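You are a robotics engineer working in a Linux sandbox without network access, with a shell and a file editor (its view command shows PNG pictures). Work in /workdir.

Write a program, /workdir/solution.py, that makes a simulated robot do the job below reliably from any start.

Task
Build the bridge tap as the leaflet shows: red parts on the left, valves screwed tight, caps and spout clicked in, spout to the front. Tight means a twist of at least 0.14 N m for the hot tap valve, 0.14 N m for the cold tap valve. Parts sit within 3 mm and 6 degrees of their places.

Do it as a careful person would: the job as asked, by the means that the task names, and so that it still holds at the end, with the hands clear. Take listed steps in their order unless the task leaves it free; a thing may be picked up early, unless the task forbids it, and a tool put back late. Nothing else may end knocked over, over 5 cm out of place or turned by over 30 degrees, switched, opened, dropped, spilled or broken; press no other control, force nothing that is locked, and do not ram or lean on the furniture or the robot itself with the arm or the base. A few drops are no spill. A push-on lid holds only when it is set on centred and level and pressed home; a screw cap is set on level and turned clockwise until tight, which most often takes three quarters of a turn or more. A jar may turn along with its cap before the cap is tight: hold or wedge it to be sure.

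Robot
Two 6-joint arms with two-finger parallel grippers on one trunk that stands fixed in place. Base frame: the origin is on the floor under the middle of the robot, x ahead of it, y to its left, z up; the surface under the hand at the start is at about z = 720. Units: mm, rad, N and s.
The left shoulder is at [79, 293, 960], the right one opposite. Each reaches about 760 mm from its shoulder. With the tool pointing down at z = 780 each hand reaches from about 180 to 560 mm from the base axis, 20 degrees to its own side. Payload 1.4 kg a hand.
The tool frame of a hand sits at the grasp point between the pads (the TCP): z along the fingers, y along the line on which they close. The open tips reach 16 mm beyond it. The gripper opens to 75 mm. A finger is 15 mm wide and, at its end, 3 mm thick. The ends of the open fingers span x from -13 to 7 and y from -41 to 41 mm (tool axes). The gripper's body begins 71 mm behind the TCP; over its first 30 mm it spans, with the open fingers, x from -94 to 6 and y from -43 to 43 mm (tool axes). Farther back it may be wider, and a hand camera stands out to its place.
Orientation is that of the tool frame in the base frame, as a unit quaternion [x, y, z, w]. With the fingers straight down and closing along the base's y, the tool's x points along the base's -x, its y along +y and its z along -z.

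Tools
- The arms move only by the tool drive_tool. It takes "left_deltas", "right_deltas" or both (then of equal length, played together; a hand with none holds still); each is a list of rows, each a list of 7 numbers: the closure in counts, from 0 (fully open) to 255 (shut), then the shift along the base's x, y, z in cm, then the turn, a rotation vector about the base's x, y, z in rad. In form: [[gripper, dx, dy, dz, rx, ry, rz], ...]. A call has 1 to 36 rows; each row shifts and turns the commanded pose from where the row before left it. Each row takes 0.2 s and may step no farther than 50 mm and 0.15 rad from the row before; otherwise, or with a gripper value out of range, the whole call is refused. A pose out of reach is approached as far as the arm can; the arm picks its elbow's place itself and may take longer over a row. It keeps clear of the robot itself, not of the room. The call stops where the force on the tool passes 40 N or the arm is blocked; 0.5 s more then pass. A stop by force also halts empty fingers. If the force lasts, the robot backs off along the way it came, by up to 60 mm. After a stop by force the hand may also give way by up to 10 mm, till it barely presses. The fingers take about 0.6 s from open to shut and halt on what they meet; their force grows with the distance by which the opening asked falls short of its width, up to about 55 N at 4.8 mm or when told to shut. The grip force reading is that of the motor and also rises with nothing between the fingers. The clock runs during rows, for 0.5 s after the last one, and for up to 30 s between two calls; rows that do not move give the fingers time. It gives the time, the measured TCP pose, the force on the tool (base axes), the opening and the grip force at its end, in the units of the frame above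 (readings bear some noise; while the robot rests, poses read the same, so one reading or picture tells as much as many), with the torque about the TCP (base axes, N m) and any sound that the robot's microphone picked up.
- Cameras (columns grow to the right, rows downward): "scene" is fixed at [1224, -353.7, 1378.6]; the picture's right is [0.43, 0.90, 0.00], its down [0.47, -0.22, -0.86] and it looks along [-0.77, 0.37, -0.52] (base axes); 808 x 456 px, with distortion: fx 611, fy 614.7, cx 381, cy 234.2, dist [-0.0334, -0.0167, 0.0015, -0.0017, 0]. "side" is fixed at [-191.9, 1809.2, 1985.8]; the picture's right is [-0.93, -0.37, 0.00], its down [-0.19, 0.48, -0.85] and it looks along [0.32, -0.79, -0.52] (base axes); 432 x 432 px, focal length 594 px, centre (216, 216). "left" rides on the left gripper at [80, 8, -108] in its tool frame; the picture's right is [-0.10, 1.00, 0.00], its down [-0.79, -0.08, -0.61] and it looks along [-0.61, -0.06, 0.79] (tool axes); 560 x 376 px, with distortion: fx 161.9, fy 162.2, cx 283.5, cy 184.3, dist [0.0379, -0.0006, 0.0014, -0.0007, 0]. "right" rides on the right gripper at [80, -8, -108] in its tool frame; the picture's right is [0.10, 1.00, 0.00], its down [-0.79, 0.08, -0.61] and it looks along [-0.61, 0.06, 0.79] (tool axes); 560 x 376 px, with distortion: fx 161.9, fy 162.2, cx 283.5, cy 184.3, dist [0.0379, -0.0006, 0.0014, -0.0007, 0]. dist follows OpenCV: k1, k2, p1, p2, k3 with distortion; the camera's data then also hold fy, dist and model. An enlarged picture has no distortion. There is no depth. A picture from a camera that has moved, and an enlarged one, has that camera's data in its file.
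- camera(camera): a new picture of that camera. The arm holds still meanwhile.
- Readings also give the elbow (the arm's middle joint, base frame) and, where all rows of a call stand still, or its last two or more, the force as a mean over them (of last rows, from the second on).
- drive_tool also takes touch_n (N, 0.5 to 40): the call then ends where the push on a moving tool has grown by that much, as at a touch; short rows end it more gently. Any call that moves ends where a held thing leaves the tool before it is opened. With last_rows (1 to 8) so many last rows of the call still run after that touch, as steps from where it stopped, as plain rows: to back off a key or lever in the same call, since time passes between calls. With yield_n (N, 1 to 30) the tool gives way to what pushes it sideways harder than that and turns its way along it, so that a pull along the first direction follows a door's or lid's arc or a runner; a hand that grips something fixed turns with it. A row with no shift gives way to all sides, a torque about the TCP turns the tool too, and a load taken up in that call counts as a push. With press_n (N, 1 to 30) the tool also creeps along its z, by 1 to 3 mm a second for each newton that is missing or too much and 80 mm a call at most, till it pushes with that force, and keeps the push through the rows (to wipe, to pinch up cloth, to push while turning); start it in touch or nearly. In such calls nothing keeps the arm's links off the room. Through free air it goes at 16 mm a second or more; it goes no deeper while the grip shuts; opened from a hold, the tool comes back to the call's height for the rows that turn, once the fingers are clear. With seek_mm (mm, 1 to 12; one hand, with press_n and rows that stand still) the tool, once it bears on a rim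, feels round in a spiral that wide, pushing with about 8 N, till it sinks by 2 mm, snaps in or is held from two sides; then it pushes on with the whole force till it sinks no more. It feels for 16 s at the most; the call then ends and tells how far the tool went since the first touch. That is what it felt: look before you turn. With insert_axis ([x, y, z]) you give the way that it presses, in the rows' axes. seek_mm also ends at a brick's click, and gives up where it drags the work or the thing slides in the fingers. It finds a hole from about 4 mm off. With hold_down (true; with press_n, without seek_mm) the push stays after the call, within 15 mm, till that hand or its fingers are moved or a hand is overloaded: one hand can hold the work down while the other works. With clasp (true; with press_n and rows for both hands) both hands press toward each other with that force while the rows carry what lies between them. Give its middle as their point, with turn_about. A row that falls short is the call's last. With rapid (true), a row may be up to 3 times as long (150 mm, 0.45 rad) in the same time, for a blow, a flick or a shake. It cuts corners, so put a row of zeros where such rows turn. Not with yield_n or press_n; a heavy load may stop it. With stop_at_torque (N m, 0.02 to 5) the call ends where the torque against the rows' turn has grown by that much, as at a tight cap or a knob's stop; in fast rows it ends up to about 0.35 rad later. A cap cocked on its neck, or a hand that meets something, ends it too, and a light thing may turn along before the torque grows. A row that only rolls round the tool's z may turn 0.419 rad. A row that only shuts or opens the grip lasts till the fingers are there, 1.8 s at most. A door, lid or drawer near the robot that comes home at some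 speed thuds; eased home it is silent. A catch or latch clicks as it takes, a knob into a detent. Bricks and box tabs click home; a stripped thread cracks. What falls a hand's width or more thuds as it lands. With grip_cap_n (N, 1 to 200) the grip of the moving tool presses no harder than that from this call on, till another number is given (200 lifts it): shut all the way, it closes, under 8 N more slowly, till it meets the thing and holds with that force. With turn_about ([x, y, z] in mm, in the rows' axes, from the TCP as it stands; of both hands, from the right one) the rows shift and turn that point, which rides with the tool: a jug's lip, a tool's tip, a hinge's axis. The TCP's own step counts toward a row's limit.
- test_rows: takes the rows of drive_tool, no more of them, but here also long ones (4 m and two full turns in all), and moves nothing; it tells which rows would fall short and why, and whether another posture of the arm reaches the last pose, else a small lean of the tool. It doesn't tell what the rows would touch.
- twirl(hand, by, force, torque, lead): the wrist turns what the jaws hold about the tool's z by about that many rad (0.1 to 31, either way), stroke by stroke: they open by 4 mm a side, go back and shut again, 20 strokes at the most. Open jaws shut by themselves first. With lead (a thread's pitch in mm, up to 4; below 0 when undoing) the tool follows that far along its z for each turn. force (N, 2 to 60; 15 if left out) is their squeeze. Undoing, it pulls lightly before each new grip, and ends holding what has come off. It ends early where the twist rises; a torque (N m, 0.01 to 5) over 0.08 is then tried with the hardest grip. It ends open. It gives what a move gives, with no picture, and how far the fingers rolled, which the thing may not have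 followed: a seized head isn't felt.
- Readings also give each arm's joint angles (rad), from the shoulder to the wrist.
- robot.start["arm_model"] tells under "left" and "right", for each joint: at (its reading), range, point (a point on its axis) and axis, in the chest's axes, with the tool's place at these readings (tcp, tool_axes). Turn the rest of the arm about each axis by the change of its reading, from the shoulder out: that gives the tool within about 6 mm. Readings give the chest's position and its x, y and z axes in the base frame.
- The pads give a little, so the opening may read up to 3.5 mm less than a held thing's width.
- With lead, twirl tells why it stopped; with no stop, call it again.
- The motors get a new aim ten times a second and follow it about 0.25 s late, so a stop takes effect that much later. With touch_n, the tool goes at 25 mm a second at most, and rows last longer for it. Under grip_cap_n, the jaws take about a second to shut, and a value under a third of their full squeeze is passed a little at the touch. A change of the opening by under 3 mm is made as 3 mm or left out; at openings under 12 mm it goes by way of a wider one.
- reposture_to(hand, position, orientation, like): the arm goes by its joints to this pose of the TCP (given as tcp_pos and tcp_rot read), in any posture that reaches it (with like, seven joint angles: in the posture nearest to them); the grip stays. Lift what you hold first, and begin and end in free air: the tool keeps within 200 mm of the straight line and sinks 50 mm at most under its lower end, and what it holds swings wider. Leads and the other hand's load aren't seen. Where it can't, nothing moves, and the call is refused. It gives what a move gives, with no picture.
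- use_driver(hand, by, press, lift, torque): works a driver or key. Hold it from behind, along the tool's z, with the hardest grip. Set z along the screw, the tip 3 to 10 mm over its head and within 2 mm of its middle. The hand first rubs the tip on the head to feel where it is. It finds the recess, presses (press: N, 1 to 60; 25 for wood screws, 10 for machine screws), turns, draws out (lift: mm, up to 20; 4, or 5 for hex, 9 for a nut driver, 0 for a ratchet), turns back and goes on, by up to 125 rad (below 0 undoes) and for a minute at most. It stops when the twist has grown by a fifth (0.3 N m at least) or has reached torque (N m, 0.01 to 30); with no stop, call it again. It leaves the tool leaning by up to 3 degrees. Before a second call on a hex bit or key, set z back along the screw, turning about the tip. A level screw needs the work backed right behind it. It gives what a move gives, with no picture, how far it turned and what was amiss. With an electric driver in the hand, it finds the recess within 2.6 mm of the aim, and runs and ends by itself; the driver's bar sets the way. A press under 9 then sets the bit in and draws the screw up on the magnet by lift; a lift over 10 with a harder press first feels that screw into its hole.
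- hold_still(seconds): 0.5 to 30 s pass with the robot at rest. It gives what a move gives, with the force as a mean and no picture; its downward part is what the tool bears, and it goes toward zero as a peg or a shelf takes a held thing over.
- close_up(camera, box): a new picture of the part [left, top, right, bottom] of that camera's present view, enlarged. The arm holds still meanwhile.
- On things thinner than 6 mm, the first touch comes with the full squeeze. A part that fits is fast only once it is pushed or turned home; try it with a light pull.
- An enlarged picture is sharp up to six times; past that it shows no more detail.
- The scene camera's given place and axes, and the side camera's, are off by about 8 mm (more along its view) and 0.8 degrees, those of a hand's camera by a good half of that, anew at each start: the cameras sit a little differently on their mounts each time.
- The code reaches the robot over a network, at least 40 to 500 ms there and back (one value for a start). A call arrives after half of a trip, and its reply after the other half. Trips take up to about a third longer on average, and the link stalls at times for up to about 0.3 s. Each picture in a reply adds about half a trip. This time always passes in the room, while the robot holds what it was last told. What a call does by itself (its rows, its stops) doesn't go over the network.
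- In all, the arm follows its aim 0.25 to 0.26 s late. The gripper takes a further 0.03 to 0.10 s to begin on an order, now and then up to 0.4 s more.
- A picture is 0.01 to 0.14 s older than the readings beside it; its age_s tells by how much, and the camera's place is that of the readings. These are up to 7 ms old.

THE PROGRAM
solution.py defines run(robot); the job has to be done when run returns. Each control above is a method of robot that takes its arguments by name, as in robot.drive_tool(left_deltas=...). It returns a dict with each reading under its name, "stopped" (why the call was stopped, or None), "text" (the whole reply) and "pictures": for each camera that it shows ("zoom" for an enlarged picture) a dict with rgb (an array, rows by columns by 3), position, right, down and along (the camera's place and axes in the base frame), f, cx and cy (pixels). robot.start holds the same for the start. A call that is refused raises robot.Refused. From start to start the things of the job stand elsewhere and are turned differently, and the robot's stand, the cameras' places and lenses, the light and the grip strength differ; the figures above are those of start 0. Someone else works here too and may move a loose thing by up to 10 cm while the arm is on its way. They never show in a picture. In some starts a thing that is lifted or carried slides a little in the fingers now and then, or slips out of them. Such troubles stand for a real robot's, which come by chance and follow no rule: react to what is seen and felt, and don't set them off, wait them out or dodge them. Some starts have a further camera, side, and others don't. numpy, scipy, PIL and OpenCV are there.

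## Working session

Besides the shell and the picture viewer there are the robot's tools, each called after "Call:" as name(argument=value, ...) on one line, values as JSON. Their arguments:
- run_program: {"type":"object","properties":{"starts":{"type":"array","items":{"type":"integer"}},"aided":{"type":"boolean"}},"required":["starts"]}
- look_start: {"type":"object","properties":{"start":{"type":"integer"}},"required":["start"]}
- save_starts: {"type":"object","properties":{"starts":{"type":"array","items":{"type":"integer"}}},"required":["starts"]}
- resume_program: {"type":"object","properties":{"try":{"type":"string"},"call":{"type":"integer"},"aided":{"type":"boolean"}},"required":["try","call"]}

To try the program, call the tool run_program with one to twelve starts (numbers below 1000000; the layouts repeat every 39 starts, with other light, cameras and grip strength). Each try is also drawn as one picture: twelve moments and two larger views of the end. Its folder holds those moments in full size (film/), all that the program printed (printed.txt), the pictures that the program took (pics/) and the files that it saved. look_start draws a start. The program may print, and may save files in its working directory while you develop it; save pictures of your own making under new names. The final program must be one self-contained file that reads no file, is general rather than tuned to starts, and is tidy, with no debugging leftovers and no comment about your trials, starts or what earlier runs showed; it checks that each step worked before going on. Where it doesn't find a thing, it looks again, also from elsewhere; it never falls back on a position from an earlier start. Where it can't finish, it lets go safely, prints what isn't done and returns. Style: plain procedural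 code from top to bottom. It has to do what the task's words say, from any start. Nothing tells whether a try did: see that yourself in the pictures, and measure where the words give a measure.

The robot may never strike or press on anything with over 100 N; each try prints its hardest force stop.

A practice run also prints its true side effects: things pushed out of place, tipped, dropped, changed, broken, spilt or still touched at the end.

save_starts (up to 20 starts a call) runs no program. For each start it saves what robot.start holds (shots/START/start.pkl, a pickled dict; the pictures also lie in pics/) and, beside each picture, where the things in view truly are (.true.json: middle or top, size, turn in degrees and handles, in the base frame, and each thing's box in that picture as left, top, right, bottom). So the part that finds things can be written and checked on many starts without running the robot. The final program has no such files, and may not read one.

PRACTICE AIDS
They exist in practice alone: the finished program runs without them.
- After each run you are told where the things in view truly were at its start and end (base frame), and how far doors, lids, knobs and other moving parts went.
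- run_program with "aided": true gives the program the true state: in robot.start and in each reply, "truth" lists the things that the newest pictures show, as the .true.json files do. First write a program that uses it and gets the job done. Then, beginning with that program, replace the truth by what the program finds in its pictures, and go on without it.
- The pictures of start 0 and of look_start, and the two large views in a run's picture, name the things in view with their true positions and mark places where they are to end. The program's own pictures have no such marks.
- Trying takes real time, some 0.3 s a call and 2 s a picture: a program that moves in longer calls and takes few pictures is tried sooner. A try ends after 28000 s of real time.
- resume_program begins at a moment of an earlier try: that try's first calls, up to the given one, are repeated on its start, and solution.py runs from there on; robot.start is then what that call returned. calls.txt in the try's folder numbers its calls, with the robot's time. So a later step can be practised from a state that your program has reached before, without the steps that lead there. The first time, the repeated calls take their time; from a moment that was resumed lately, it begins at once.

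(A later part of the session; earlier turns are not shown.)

View /tmp/o.jpg

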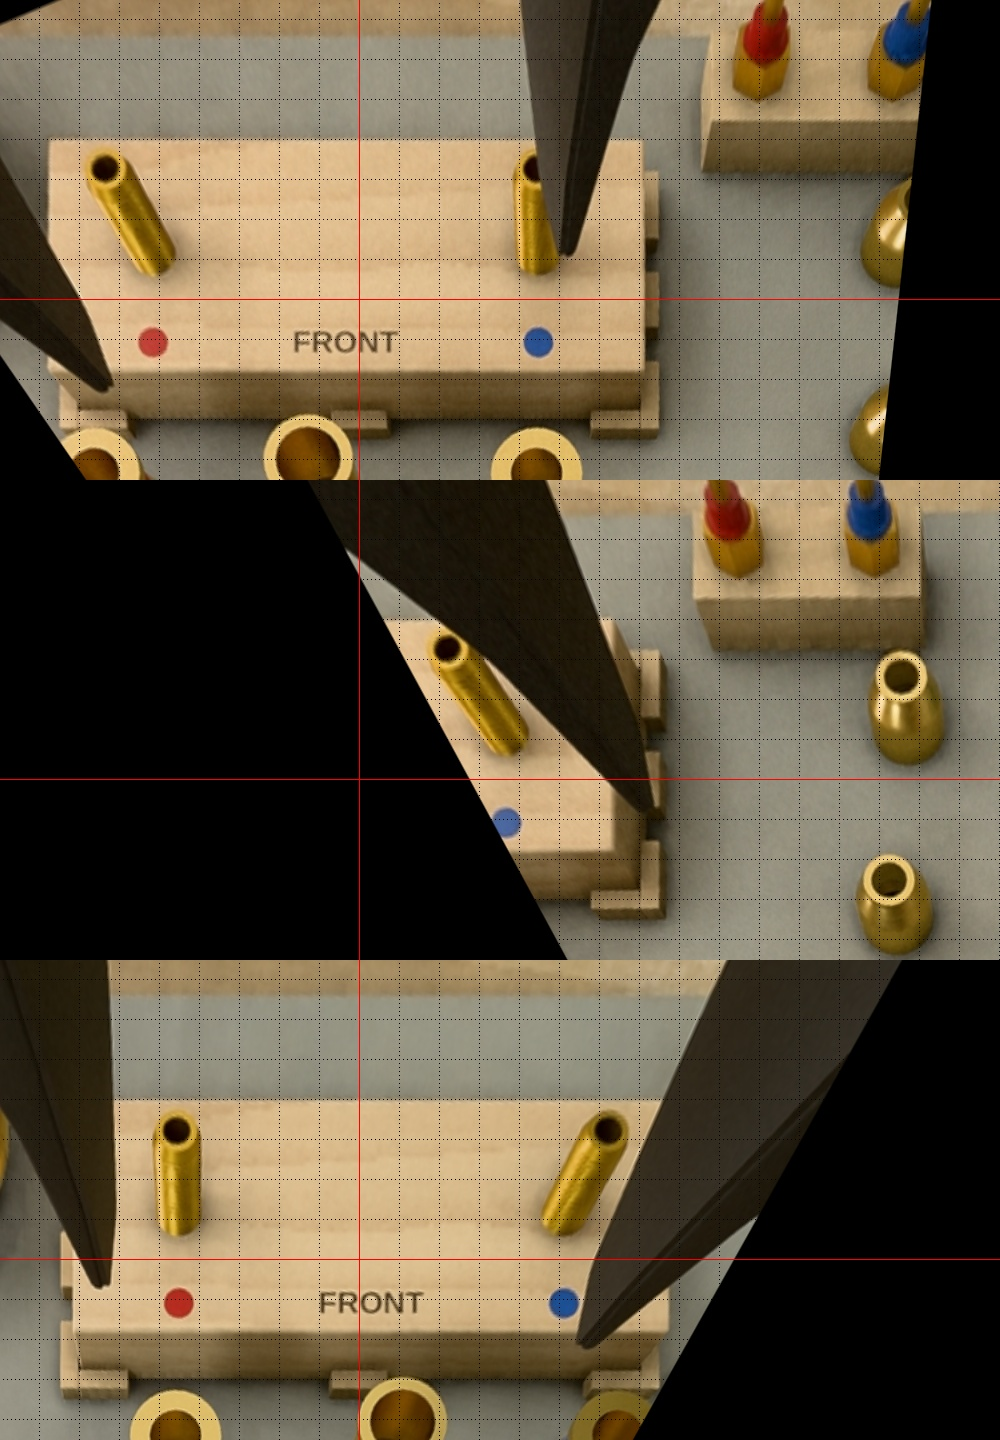

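```bash
cd /workdir; wc -l dev/*.py; cat dev/p_math.py dev/p_solid.py
```

```text
    72 dev/base0.py
    25 dev/c1.py
    48 dev/c2.py
    34 dev/c3.py
    20 dev/dbg.py
   110 dev/dims.py
    24 dev/exp_insert.py
    38 dev/fake.py
    49 dev/hooks.py
    26 dev/kin.py
   144 dev/p_arm.py
   255 dev/p_find.py
   117 dev/p_fit.py
   310 dev/p_hold.py
    83 dev/p_main.py
    86 dev/p_math.py
   126 dev/p_parts.py
   203 dev/p_plan.py
   119 dev/p_see.py
   179 dev/p_solid.py
   155 dev/p_stage.py
    75 dev/p_start.py
    97 dev/p_work.py
    21 dev/plot.py
    34 dev/refine.py
    15 dev/stub.py
     9 dev/sv.py
    26 dev/t1.py
    24 dev/t2.py
    12 dev/t3.py
    10 dev/t4.py
    25 dev/tr.py
  2571 total
import itertools

import numpy as np
import cv2
from scipy.optimize import least_squares
from scipy.spatial import ConvexHull
from scipy.spatial.transform import Rotation

X, Y, Z = np.eye(3)


# ---------------------------------------------------------------- poses (4 x 4, mm)

def unit(v):
    return np.asarray(v, float) / (np.linalg.norm(v) + 1e-12)


def rot(vector):
    return cv2.Rodrigues(np.array(vector, float))[0]


def rotvec(R):
    return Rotation.from_matrix(R).as_rotvec()


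def pose(p=(0, 0, 0), R=None):
    T = np.eye(4)
    T[:3, 3] = p
    if R is not None:
        T[:3, :3] = R
    return T


def inv(T):
    return pose(-T[:3, :3].T @ T[:3, 3], T[:3, :3].T)


def apply(T, points):
    points = np.asarray(points, float)
    if T.ndim == 3:
        return points @ T[:, :3, :3].transpose(0, 2, 1) + (T[:, :3, 3] if points.ndim == 1 else T[:, None, :3, 3])
    return points @ T[:3, :3].T + T[:3, 3]


def shifted(T, by):
    return pose(by) @ T


def turned(T, vector, about):
    R = rot(vector)
    return pose(about - R @ about, R) @ T


def swing(a, b):
    """The smallest rotation vector that takes direction a to direction b."""
    a, b = unit(a), unit(b)
    c = np.cross(a, b)
    if np.linalg.norm(c) < 1e-9:
        return np.zeros(3) if a @ b > 0 else np.pi * unit(np.cross(a, Y if abs(a[0]) > .9 else X))
    return unit(c) * np.arctan2(np.linalg.norm(c), a @ b)


def wrap(angle, period=2 * np.pi):
    return (angle + period / 2) % period - period / 2


def heading(v):
    return np.arctan2(v[1], v[0])


def lean(T):
    return np.arccos(np.clip(T[2, 2], -1, 1))


def spin(angle):
    return pose(R=rot(Z * angle))


def between(A, B, share):
    return pose(A[:3, 3] + share * (B - A)[:3, 3], rot(share * rotvec(B[:3, :3] @ A[:3, :3].T)) @ A[:3, :3])


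def tool_pose(p, azimuth, pitch):
    """The tool at p, leaning from straight down by pitch toward the azimuth."""
    return pose(p, rot(Z * azimuth) @ rot(-Y * pitch) @ np.diag([-1., 1, -1]))
from hooks import log, show, mark, trace  # dev
from p_math import *

# ---------------------------------------------------------------- solids and their outlines

def lathe(profile, origin=(0, 0, 0), axis=Z, seen=True):
    """A turned solid. The profile runs anticlockwise through (radius, height, is the corner a visible line)."""
    a = np.array(profile, float)
    d = np.diff(a[:, :2], axis=0)
    length = np.linalg.norm(d, axis=1)
    along = d / length[:, None]
    normal = np.c_[along[:, 1], -along[:, 0]]
    T = pose(origin, rot(swing(Z, axis)))
    mid = (a[:, 1].max() + a[:, 1].min()) / 2
    return dict(T=T, rz=a[:, :2], line=a[:, 2] > 0, along=along, normal=normal, length=length, seen=seen,
                level=(normal * a[:-1, :2]).sum(1), middle=apply(T, [0, 0, mid]),
                reach=np.hypot(a[:, 0], a[:, 1] - mid).max())


def hull(points, seen=True, lined=True):
    """The convex solid round these points. Without lined, only its silhouette shows."""
    points = np.array(points, float)
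    h = ConvexHull(points)
    face, corner = np.nonzero(h.neighbors > np.arange(len(h.neighbors))[:, None])
    other = h.neighbors[face, corner]
    bent = (h.equations[face, :3] * h.equations[other, :3]).sum(1) < .9999
    face, corner, other = face[bent], corner[bent], other[bent]
    middle = points.mean(0)
    return dict(T=np.eye(4), normal=h.equations[:, :3], level=-h.equations[:, 3], seen=seen, lined=lined,
                start=points[h.simplices[face, (corner + 1) % 3]], end=points[h.simplices[face, (corner + 2) % 3]],
                faces=np.c_[face, other], middle=middle, reach=np.linalg.norm(points - middle, axis=1).max())


def box(x0, x1, y0, y1, z0, z1, seen=True):
    return hull([(x, y, z) for x in (x0, x1) for y in (y0, y1) for z in (z0, z1)], seen)


def moved(solids, T, seen=True):
    return [dict(s, T=T @ s['T'], middle=apply(T, s['middle']), seen=seen and s['seen']) for s in solids]


def spread(lengths, step):
    """For pieces of these lengths: the piece and the fraction along it of evenly spaced samples."""
    count = np.maximum(1, np.round(lengths / step)).astype(int)
    piece = np.repeat(np.arange(len(count)), count)
    return piece, (np.arange(len(piece)) - (np.cumsum(count) - count)[piece] + .5) / count[piece]


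def solid_outline(s, eye, step):
    """Points, tangents and outward directions of the lines that one solid shows to an eye (its own frame)."""
    if 'rz' not in s:
        facing = (s['normal'] @ eye > s['level'])[s['faces']].sum(1)
        shown = facing > 0 if s['lined'] else facing == 1
        start, run = s['start'][shown], (s['end'] - s['start'])[shown]
        length = np.linalg.norm(run, axis=1)
        i, t = spread(length, step)
        return start[i] + t[:, None] * run[i], (run / length[:, None])[i], s['normal'][s['faces'][shown]].sum(1)[i]
    rz, normal = s['rz'], s['normal']
    away, bearing = np.hypot(eye[0], eye[1]), heading(eye)
    i, t = spread(2 * np.pi * rz[:, 0], step)
    angle = 2 * np.pi * t
    before, after = np.maximum(i - 1, 0), np.minimum(i, len(normal) - 1)
    if np.allclose(rz[0], rz[-1]):
        before = (i - 1) % len(normal)
    front = [normal[k, 0] * away * np.cos(angle) + normal[k, 1] * eye[2] > s['level'][k] for k in (before, after)]
    keep = ((front[0] != front[1]) | (s['line'][i] & front[0])) & (rz[i, 0] > 1) & (i < len(rz) - 1)
    rings = np.c_[rz[i], angle, np.zeros((len(i), 2)), np.ones(len(i)), normal[before] + normal[after]][keep]
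    with np.errstate(divide='ignore', invalid='ignore'):
        graze = (s['level'] - normal[:, 1] * eye[2]) / (normal[:, 0] * away)
    k = np.flatnonzero((np.abs(graze) < 1) & (normal[:, 0] > 0) & (s['length'] > .4 * step))
    i, t = spread(s['length'][k], step)
    k = k[i]
    flank = np.c_[rz[k] + s['along'][k] * (t * s['length'][k])[:, None], np.arccos(graze[k]), s['along'][k],
                  np.zeros(len(k)), normal[k]]
    r, z, angle, dr, dz, around, nr, nz = np.r_[rings, flank, flank * [1, 1, -1, 1, 1, 1, 1, 1]].T
    c, n = np.cos(angle + bearing), np.sin(angle + bearing)
    return np.c_[r * c, r * n, z], np.c_[dr * c - around * n, dr * n + around * c, dz], np.c_[nr * c, nr * n, nz]


def hidden(solids, points, eye):
    """Which points have one of the solids between them and the eye."""
    out = np.zeros(len(points), bool)
    rays = eye - points
    span = np.linalg.norm(rays, axis=1)
    rays = rays / span[:, None]
    for s in solids:
        to = s['middle'] - points
        ahead = np.clip((to * rays).sum(1), 0, span)
        k = np.flatnonzero(~out & (((to - ahead[:, None] * rays) ** 2).sum(1) < s['reach'] ** 2))
        if not len(k):
            continue
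        p, d = apply(inv(s['T']), points[k]), rays[k] @ s['T'][:3, :3]
        with np.errstate(divide='ignore', invalid='ignore'):
            if 'rz' in s:
                nr, nz = s['normal'].T
                g, h = s['level'] - nz * p[:, 2:], -nz * d[:, 2:]
                a = nr ** 2 * (d[:, :2] ** 2).sum(1)[:, None] - h * h
                b = nr ** 2 * (p[:, :2] * d[:, :2]).sum(1)[:, None] - g * h
                c = nr ** 2 * (p[:, :2] ** 2).sum(1)[:, None] - g * g
                root = np.sqrt(b * b - a * c + 1e-9)
                for t in ((-b - root) / a, (-b + root) / a):
                    r = np.hypot(p[:, :1] + t * d[:, :1], p[:, 1:2] + t * d[:, 1:2]) - s['rz'][:-1, 0]
                    z = p[:, 2:] + t * d[:, 2:] - s['rz'][:-1, 1]
                    on = r * s['along'][:, 0] + z * s['along'][:, 1]
                    hit = (t > 0) & (t < span[k, None]) & (on >= 0) & (on <= s['length']) & (abs(r * nr + z * nz) < .05)
                    out[k] |= hit.any(1)
            else:
                rate = d @ s['normal'].T
                t = (s['level'] - p @ s['normal'].T) / (rate + 1e-12)
                enter, leave = np.where(rate < 0, t, 0).max(1), np.where(rate >= 0, t, 1e9).min(1)
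                out[k] |= (enter < leave) & (enter < span[k])
    return out


def outline(solids, T, view, screens=(), gap=6):
    """The visible lines of a thing at pose T, about gap pixels apart: points and tangents in the thing's frame."""
    eye = apply(inv(T), view['T'][:3, 3])
    found = []
    for s in solids:
        if s['seen']:
            step = gap * max(np.linalg.norm(s['middle'] - eye), 90) / view['f']
            p, t, n = solid_outline(s, apply(inv(s['T']), eye), step)
            found.append(np.c_[apply(s['T'], p), t @ s['T'][:3, :3].T, n @ s['T'][:3, :3].T])
    found = np.concatenate(found)
    found = found[in_view(view, apply(T, found[:, :3]), 3)]
    lifted = found[:, :3] + .25 * found[:, 6:]
    found = found[~hidden(list(solids) + moved(screens, inv(T)), lifted, eye)]
    return found[:, :3], found[:, 3:6]


def project(view, points):
    c = apply(inv(view['T']), points)
    return c[..., :2] / np.maximum(c[..., 2:], 1) * view['f'] + view['c'], c[..., 2]


def in_view(view, points, margin=0):
    uv, depth = project(view, points)
    return (depth > 20) & (uv >= margin).all(-1) & (uv <= np.array(view['rgb'].shape[1::-1]) - 1 - margin).all(-1)


def distance(solids, points, far=40):
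    """How far points are from the nearest of the solids (below 0 inside one), up to far."""
    flat = points.reshape(-1, 3)
    out = np.full(len(flat), float(far))
    low, high = flat.min(0), flat.max(0)
    for s in solids:
        span = s['reach'] + far
        if (s['middle'] < low - span).any() or (s['middle'] > high + span).any():
            continue
        k = np.flatnonzero(((flat - s['middle']) ** 2).sum(1) < span ** 2)
        p = apply(inv(s['T']), flat[k])
        if 'rz' in s:
            r, z = np.hypot(p[:, :1], p[:, 1:2]) - s['rz'][:-1, 0], p[:, 2:] - s['rz'][:-1, 1]
            on = r * s['along'][:, 0] + z * s['along'][:, 1]
            off = r * s['normal'][:, 0] + z * s['normal'][:, 1]
            d = np.sqrt((off ** 2 + (on - np.clip(on, 0, s['length'])) ** 2).min(1))
            rise = s['along'][:, 1] * s['length']
            d[(((z >= 0) != (z >= rise)) & (off * rise < 0)).sum(1) % 2 == 1] *= -1
        else:
            d = (p @ s['normal'].T - s['level']).max(1)
        out[k] = np.minimum(out[k], d)
    return out.reshape(points.shape[:-1])


def skin(solids, step):
    """Points about a step apart over the solids: on the edges of flat-sided ones, all round turned ones."""
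    found = []
    for s in solids:
        if 'rz' in s:
            i, t = spread(s['length'], step)
            ring = np.r_[s['rz'][i] + s['along'][i] * (t * s['length'][i])[:, None], s['rz'][s['line']]]
            i, t = spread(2 * np.pi * ring[:, 0], step)
            p = np.c_[ring[i, 0] * np.cos(2 * np.pi * t), ring[i, 0] * np.sin(2 * np.pi * t), ring[i, 1]]
        else:
            run = s['end'] - s['start']
            i, t = spread(np.linalg.norm(run, axis=1), step)
            p = np.r_[s['start'], s['end'], s['start'][i] + t[:, None] * run[i]]
        found.append(apply(s['T'], p))
    found = np.concatenate(found)
    return found[np.unique(np.round(found / (.6 * step)), axis=0, return_index=True)[1]]
```

```bash
cd /workdir; cat dev/p_parts.py dev/p_plan.py
```

```text
from p_solid import *

# ---------------------------------------------------------------- the kit, each part upright on its own origin

TABLE, BOARD = -48, -30  # heights under the deck's top
BOARD_MIDDLE, BOARD_HALF = np.array([-20, 0]), np.array([165, 400])
PAD = np.array([0, 0, 9.])  # the point between the finger pads that grips


def make_deck():
    solids = [box(-54.3, 54.3, -139.3, 139.3, -29.3, -.4)]
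    for y in (-90, 90):
        solids.append(lathe([(9.9, 0, 1), (9.9, 30.5, 0), (7, 34, 1), (5.4, 34, 1), (5.4, 10, 0), (0, 10, 0)], (0, y, 0)))
        solids.append(lathe([(6.4, -1, 0), (6.4, .1, 1), (0, .1, 0)], (-42, y, 0)))
    return solids


def make_body():
    pillar = [(10.9, 20, 0), (10.9, 0, 1), (16.7, 0, 1), (16.7, 4, 1), (15, 7.3, 0), (15, 25.4, 0), (17.5, 32, 0),
              (17.5, 48.4, 0), (16, 55, 0), (16, 56, 1), (16, 63, 1), (18, 65.7, 1), (18, 70, 1), (10.2, 70, 1),
              (10.2, 50, 0), (0, 50, 0)]
    boss = [(0, 26, 0), (12.5, 26, 0), (15.75, 32.2, 0), (15.75, 73.7, 0), (17.4, 75, 1), (17.4, 78, 1), (12.6, 78, 1),
            (12.6, 50, 0), (0, 50, 0)]
    return [lathe([(9.65, -75, 0), (9.65, 75, 0)], (0, 0, 40.2), Y), lathe(boss), lathe(pillar, 90 * Y), lathe(pillar, -90 * Y)]


def make_valve():
    nut = [(13.34 * np.cos(a), 13.34 * np.sin(a), z) for a in np.arange(6) * np.pi / 3 for z in (0, 12)]
    return [hull(nut), lathe([(0, -20, 0), (8.5, -20, 1), (9.7, -18.5, 0), (9.7, 0, 0)]),
            lathe([(10.4, 12, 0), (10.4, 12.5, 1), (7.7, 12.5, 1), (7.7, 19.9, 1), (4.1, 19.9, 1), (4.1, 46.1, 0),
                   (3, 48, 1), (0, 48, 0)])]


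def make_handle():
    spoke = [(3.9, 11.3, 0), (3.2, 19.9, 0)] + [(5.5 * np.cos(a), 25.5 + 5.5 * np.sin(a), 0) for a in (-.5, 0, .5, 1, 1.57)]
    hub = lathe([(4.6, 0, 1), (11.3, 0, 1), (11.3, 13.75, 1), (10, 16, 1), (4.6, 16, 1), (4.6, 0, 1)])
    return [hub] + [lathe(spoke, 8.15 * Z, way) for way in (X, Y, -X, -Y)]


def make_spout():
    stem = [(0, 0, 0), (9.3, 0, 1), (9.8, 2.9, 0), (9.8, 23.5, 1), (14, 23.5, 1), (14, 29.7, 0), (11, 37.7, 1),
            (9.7, 37.7, 1), (9.7, 143.5, 0)]
    outlet = [(0, 110.9, 0), (11.25, 110.9, 1), (11.25, 126.1, 1), (9.7, 128.4, 0), (9.7, 143.5, 0)]
    bend = [np.array([60 * np.cos(a) - 60, 0, 143.5 + 60 * np.sin(a)]) for a in np.linspace(0, np.pi, 13)]
    return [lathe(stem), lathe(outlet, -120 * X)] + [lathe([(9.7, 0, 0), (9.7, np.linalg.norm(b - a), 0)], a, b - a)
                                                     for a, b in zip(bend, bend[1:])]


def make_kind(solids, weight, order, entry, clear, catch, grips):
    """weight: in N. order: into how many like positions the part turns (0: round). entry, clear: at what height over
    its seat it first bears, and is free to move aside. catch: how far off it still enters. grips: the width, the
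    pads' height (or the frame of the tube that they take), and the range of the tool's lean in degrees."""
    count = order if order in (1, 4) else 24
    turns = [spin(a) for a in np.arange(count) * 2 * np.pi / count]
    sides = np.arange(24) * np.pi / 12 if order == 1 else [np.pi / 4]
    holds = [((at if np.ndim(at) else pose(at * Z)) @ tool_pose(0 * Z, side, np.radians(degrees)) @ pose(-PAD), width)
             for width, at, first, last in grips for degrees in np.arange(first, last + 1, 7.5) for side in sides]
    points = skin(solids, 9)
    return dict(solids=solids, weight=weight, order=order, entry=entry, clear=clear, catch=catch, skin=points,
                paint=skin(solids, 4), tip=points[:, 2].min() * Z, middle=(points.min(0) + points.max(0)) / 2,
                centre=points.mean(0), turns=np.array(turns), holds=np.array([h[0] for h in holds]),
                widths=np.array([h[1] for h in holds]))


FLANGE = [(10.9, 0, 1), (27, 0, 1), (27, 7.85, 1), (22, 10.1, 0), (16, 12, 0), (10.9, 12, 1), (10.9, 0, 1)]
SHROUD = [(14.2, 0, 1), (18.5, 0, 1), (18.5, 12.4, 0), (16.9, 17, 0), (12.2, 24, 1), (8.4, 24, 1), (8.4, 14, 1),
          (14.2, 14, 1), (14.2, 0, 1)]
CAP = [(0, 0, 0), (11, 0, 1), (11, 9.1, 0), (9.1, 10.3, 0), (8.8, 10.3, 1), (5.4, 11.6, 0), (0, 12.2, 0)]
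BUSH = [(10.2, 0, 1), (11, 0, 1), (12.6, 1.5, 0), (12.6, 26, 1), (16, 26, 1), (16, 35, 1), (10.2, 35, 1), (10.2, 0, 1)]
NECK = pose([-60, 0, 203.5], rot(Y * np.pi / 2))

KINDS = dict(
    flange=make_kind([lathe(FLANGE)], .5, 0, 34, 34, 3.5, [(54, 11.3, -45, 67.5), (54, 1, 112.5, 225)]),
    body=make_kind(make_body(), 5.7, 1, 22, 22, 3, [(35, 63, -112.5, 112.5)]),
    valve=make_kind(make_valve(), .7, 6, 20, 20, 1.7, [(8.2, 33, -120, 120), (19.4, -10, 75, 285)]),
    shroud=make_kind([lathe(SHROUD)], .3, 0, 12, 48, 1.4,
                     [(37, 11.8, -45, 67.5), (37, 6, 75, 105), (37, 3, 112.5, 225), (37, 6, 232.5, 307.5)]),
    handle=make_kind(make_handle(), .4, 4, 24, 24, 1.6, [(22.6, 16, -45, 67.5)]),
    cap=make_kind([lathe(CAP)], .1, 0, 7.2, 8, 1.4,
                  [(22, 11.3, -45, 67.5), (22, 5, 75, 105), (22, 1, 112.5, 225), (22, 5, 232.5, 307.5)]),
    bush=make_kind([lathe(BUSH)], .3, 0, 26, 26, 1.6, [(32, 37, -45, 67.5), (25.2, 10, 75, 307.5)]),
    spout=make_kind(make_spout(), 2.5, 1, 23.5, 23.5, 1.3,
                    [(19.4, 76, 52.5, 112.5), (19.4, 92, 45, 75), (19.4, 120, 52.5, 127.5), (19.4, NECK, 30, 150),
                     (19.4, NECK, 210, 330)]))
DECK = make_deck()


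def make_fingers(gap):
    solids = []
    for side in (1, -1):
        tip = [(6.1, 0, 16), (6.1, 2.8, 16), (6.5, 0, 15.6), (6.5, 2.8, 15.6), (-5.7, 0, 16), (-5.7, 2.8, 16)]
        knee = [(6.5, .7, -11.1), (6.5, 7.6, -11.1), (-29, .7, -11.1), (-29, 4.6, -11.1)]
        root = [(6.5, 2.3, -40), (6.5, 19.7, -40), (-53.7, 2.8, -40), (-53.7, 13.7, -40)]
        for corners in (tip + knee, knee + root):
            s = hull((np.array(corners) + Y * gap / 2) * [1, side, 1], lined=False)
            outer = (s['start'][:, 2] != s['end'][:, 2]) | (s['start'][:, 2] > 10)
            solids.append(dict(s, start=s['start'][outer], end=s['end'][outer], faces=s['faces'][outer]))
    return solids


def make_gripper(gap):
    solids = make_fingers(gap) + [box(-94, 6, -43, 43, -90, -71, False),
                                  lathe([(0, -195, 0), (30, -195, 0), (30, -90, 0), (0, -90, 0)], -44 * X, seen=False)]
    for side in (1, -1):
        corners = [(x, side * (gap / 2 + y), z) for y in (2, 25) for x, z in ((6.5, -40), (-54, -40), (6.5, -71), (-94, -71))]
        solids.append(hull(corners, False))
    return solids


def make_feelers():
    """Points over the hand: place in the tool's frame, share of the opening that shifts it, room that it needs."""
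    rows = []
    for side in (1, -1):
        for z, thick, room in ((15.6, 2.8, 1), (8, 4.2, 1.5), (0, 5.6, 2.5), (-11, 7.6, 3), (-25, 13.5, 4), (-40, 20, 5),
                               (-55, 25, 6), (-71, 25, 6)):
            far = -5.7 - .857 * (16 - z) if z > -50 else -94 + 1.2 * (z + 71)
            for x in np.linspace(6.2, far, 2 + int((6 - far) / 30)):
                rows += [(x, side * y, z, side / 2, room) for y in (0, thick)]
    rows += [(x, y, z, 0, 6) for x in (6, -44, -94) for y in (-43, -14, 14, 43) for z in (-71, -90)]
    rows += [(-44, 0, z, 0, 38) for z in (-120, -160, -195)] + [(x, 0, -120, 0, 12) for x in (5, 30, 55)]
    rows += [(88 - .61 * a + .79 * b, y, -118 + .79 * a + .61 * b, 0, 4)
             for a in (-12, 12) for b in (-12, 12) for y in (-20, -7, 7, 20)]
    return np.array(rows, float)


FEELERS = make_feelers()
from p_see import *

# ---------------------------------------------------------------- room for the hand

SAFE_LOW = LOWEST + [.1, .1, .58, .1, .12, .12]
SAFE_HIGH = HIGHEST - [.1, .1, .1, .08, .12, .12]
FRAME = [box(-60, 130, -400, 400, 810, 885, False)] + [box(10, 115, y - 55, y + 55, 885, 1010, False) for y in (-300, 300)]
CLEATS = box(-66, 66, -151, 151, BOARD - 10, BOARD + 10, False)
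BENCH = [box(-900, 900, -1200, 1200, TABLE - 60, TABLE, False), box(-185, 145, -400, 400, TABLE - 20, BOARD, False),
         hull([(x + (z + 48) * .2, y, z) for x in (175, 400) for y in (-700, 700) for z in (-48, 260)], False)]
RISE = 50  # how far the hand stands off before and after a grip
WIDE, NARROW = 17, 9  # by how much the fingers open beyond a part's width


def placed(part):
    return moved(part['kind']['solids'], part['T'])


def things(*but):
    """What stands on the bench and the deck, but for the given parts and those that are held."""
    solids = moved(DECK[1:], WORLD['deck']) + WORLD['rests']
    for part in WORLD['parts']:
        if part['T'] is not None and not any(part is other for other in but + tuple(a['part'] for a in ARMS.values())):
            solids = solids + placed(part)
    return solids


def deck_block():
    return moved([DECK[0], CLEATS], WORLD['deck'])


def surroundings(*but):
    """All that a hand must keep off."""
    return FRAME + moved(BENCH, WORLD['deck']) + deck_block() + things(*but)


def partner(arm):
    return ARMS['left' if arm['hand'] == 'right' else 'right']


def hand_solids(arm):
    return moved(make_gripper(arm['gap']), tool(arm), False)


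def feelers(gap):
    return FEELERS[:, :3] + np.outer(FEELERS[:, 3] * gap, Y)


def room(poses, gaps, solids):
    """For tool poses: how much more room than needed the finger tips have, and the rest of the hand."""
    spare = np.empty((len(poses), len(FEELERS)))
    for k in range(0, len(poses), 150):
        T = poses[k:k + 150]
        points = apply(T, FEELERS[:, :3]) + (FEELERS[:, 3] * gaps[k:k + 150, None])[..., None] * T[:, None, :3, 1]
        spare[k:k + 150] = distance(solids, points, 52) - FEELERS[:, 4]
    tips = FEELERS[:, 2] > -5
    return spare[:, tips].min(1), spare[:, ~tips].min(1)


def comfort(q):
    """How well the arm likes these joints: minus infinity near a limit or out of reach."""
    margin = np.minimum(q - SAFE_LOW, SAFE_HIGH - q)
    score = -8 * np.maximum(0, .25 - margin).sum(-1) - 3 * q[..., 4] ** 2 - .5 * q[..., 5] ** 2
    score -= 25 * np.maximum(0, -.72 - q[..., 2])
    return np.where((margin > 0).all(-1), score, -np.inf)


def opening(width, leeway=WIDE):
    return np.minimum(width + leeway, 75)


def rate_holds(part, T, rise, solids, allowed=True):
    """Rates each way of holding a part at pose T (0 at best), for a hand that also goes straight up from there by
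    rise. Gives the scores and the tool's poses, each by hand and hold. Without solids, only the reach counts."""
    kind = part['kind']
    poses = (T @ kind['turns'])[None] @ kind['holds'][:, None]
    lever = np.cross(apply(T, kind['centre']) - poses[..., :3, 3] - poses[..., :3, :3] @ PAD, Z)
    strain = kind['weight'] * (np.abs((lever * poses[..., :3, 1]).sum(-1)) / 40 + .5 * np.hypot(*poses[..., :2, 2].T).T)
    allowed = np.broadcast_to(allowed, (2, len(poses)))
    scores = np.full((2,) + poses.shape[:2], -np.inf)
    for arm, score, some in zip(ARMS.values(), scores, allowed):
        score[some] = np.minimum(*(comfort(joints(arm, shifted(poses[some], h * Z))) for h in (0, rise))) - strain[some]
        spare = np.full(score.shape, 10.)
        for height, leeway in ((0, NARROW), (0, WIDE + 3), (.3 * rise, NARROW), (rise, WIDE)) if solids else ():
            k = np.nonzero(score > -30)
            if len(k[0]):
                tips, rest = room(shifted(poses[k], height * Z), opening(kind['widths'][k[0]], leeway),
                                  solids + moved(kind['solids'], T))
                spare[k] = np.minimum(spare[k], rest)
                score[k] -= np.where((tips > 0) & (rest > 0), 0, 7 if leeway > WIDE else np.inf)
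        k = np.nonzero(score > -30)
        if solids and len(k[0]):
            eyes, aim = apply(shifted(poses[k], .8 * rise * Z), arm['lens'][:3, 3]), apply(poses[k], PAD)
            lines = eyes[:, None] + np.linspace(.1, .75, 8)[:, None] * (aim - eyes)[:, None]
            score[k] -= .5 * (10 - np.maximum(0, distance(solids, lines, 10).min(1)))
        score[:] = np.where(score > -30, score + 6 * np.sqrt(np.maximum(spare, 0) / 10) - 6, -np.inf)
    return scores.max(2), poses[np.arange(len(poses)), scores.argmax(2)]


# ---------------------------------------------------------------- moves

JOINT_STEP = np.array([.075, .075, .09, .13, .14, .16])


def glide(arm, goal, pace=14, learn=True):
    """Takes the tool along a straight line, by pace (mm) a row on average."""
    start = tool(arm)
    length = np.linalg.norm((goal - start)[:3, 3]) + 200 * np.linalg.norm(rotvec(goal[:3, :3] @ start[:3, :3].T))
    path = joints(arm, np.array([between(start, goal, t) for t in eased(int(length / pace) + 2)]))
    return np.isfinite(path).all() and follow(arm, path, learn)


def steer(arm, goal, within=(1.2, 1.5, .025, .025), point=PAD, along=Z, tries=8):
    """Corrects the tool till a point of it is within bounds (sideways, height, tilt, turn), by as few joints as will
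    do, the wrist first. Sideways is measured across the direction along."""
    weigh = np.diag(1 / np.array(within)[[0, 0, 1, 2, 2, 3]])
    weigh[:2, 2] = -along[:2] / along[2] / within[0]
    for attempt in range(tries + 1):
        T = tool(arm)
        miss = weigh @ np.r_[apply(goal, point) - apply(T, point), rotvec(goal[:3, :3] @ T[:3, :3].T)]
        if np.abs(np.r_[np.hypot(*miss[:2]), miss[2:]]).max() < 1 or attempt == tries:
            log('steer', attempt, miss)  # dev
            return attempt < tries
        J = weigh @ rates(arm, point)
        for used in ([3, 4, 5], [0, 3, 4, 5], [1, 3, 4, 5], [0, 1, 3, 4, 5], [0, 1, 2, 3, 4, 5]):
            step = np.zeros(6)
            step[used] = np.linalg.solve(J[:, used].T @ J[:, used] + 100 * np.eye(len(used)), J[:, used].T @ miss)
            if np.abs(miss - J @ step).max() < .6:
                break
        step *= min(1, .06 / np.abs(step).max())
        follow(arm, [arm['q'] + step * t for t in eased(1 + int(np.abs(step).max() / .02))])


def rates(arm, point):
    """How a point of the tool, and its turn, change with each joint."""
    T = tool(arm)
    steps = [tool(arm, arm['q'] + step) for step in np.eye(6) * 1e-4]
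    return np.array([np.r_[apply(S, point) - apply(T, point), rotvec(S[:3, :3] @ T[:3, :3].T)] for S in steps]).T * 1e4


def raised(arm, T, height):
    """Joints for a pose lifted to a height, drawn toward the arm as far as its reach asks."""
    inward = unit((arm['hub'] - T[:3, 3]) * [1, 1, 0])
    lift = max(0, height - T[2, 3])
    for share, pull in [(1, d) for d in range(0, 121, 15)] + [(.6, 0), (.6, 30), (.3, 0), (.3, 15)]:
        q = joints(arm, shifted(T, share * lift * Z + pull * inward))
        if ((q > LOWEST + [.05, .05, .45, .05, .05, .05]) & (q < HIGHEST - .05)).all():
            return q
    return joints(arm, T)


def route(stations, haste):
    """Rows of joints that run through these stations without a halt, slowly at both ends."""
    stations = np.array(stations)
    marks = np.r_[0, np.cumsum((np.abs(np.diff(stations, axis=0)) / JOINT_STEP).max(1) / haste + 1e-6)]
    at = eased(int(marks[-1] * 1.15) + 3) * marks[-1]
    return np.array([np.interp(at, marks, column) for column in stations.T]).T


def travel(arm, goal):
    """Takes the hand, and what it holds, to a pose by the lowest way that keeps well clear of everything."""
    start, end = tool(arm), joints(arm, goal)
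    solids = surroundings() + hand_solids(partner(arm))
    points, needs = feelers(arm['gap']), FEELERS[:, 4]
    if arm['part']:
        carried = apply(arm['held'], arm['part']['kind']['skin'])
        points, needs = np.r_[points, carried], np.r_[needs, np.ones(len(carried))]
    best = None
    for height in WORLD['deck'][2, 3] + np.array([0, 60, 100, 140, 180, 230, 290, 360]):
        path = route([arm['q'], raised(arm, start, height), raised(arm, goal, height), end], .7 if arm['part'] else 1)
        poses = np.array([tool(arm, q) for pair in zip((np.r_[[arm['q']], path[:-1]] + path) / 2, path) for q in pair])
        spare = (distance(solids, apply(poses, points), 65) - needs).min(1)
        away = [np.linalg.norm((poses - T)[:, :2, 3], axis=1) for T in (start, goal)]
        wanted = np.minimum(22, np.minimum(min(spare[0], 22) - 2 + away[0] * .4, min(spare[-1], 22) - 2 + away[1] * .4))
        if best is None or (spare - wanted).min() > best[0] + 1:
            best = (spare - wanted).min(), path
        if best[0] >= 0:
            break
    log('travel', arm['hand'], goal[:3, 3], 'rows', len(best[1]), 'spare', best[0])  # dev
    return follow(arm, best[1])


def park(arm):
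    side = np.sign(arm['hub'][1])
    goal = tool_pose([270, side * 470, WORLD['deck'][2, 3] + 220], side * .65, .25)
    if np.linalg.norm((tool(arm) - goal)[:3, 3]) > 40:
        travel(arm, goal)


def take_turn(hand):
    """Gives the arm that is to work next, with the other out of its way."""
    park(partner(ARMS[hand]))
    return ARMS[hand]


def counts(gap):
    return int(np.clip(255 * (1 - gap / 75), 0, 255))


def set_gap(arm, gap):
    """Opens the fingers to a gap; 0 shuts them with all their force."""
    arm['grip'] = counts(gap)
    send(arm, [at_rest(arm, arm['q'])] * 2)
```

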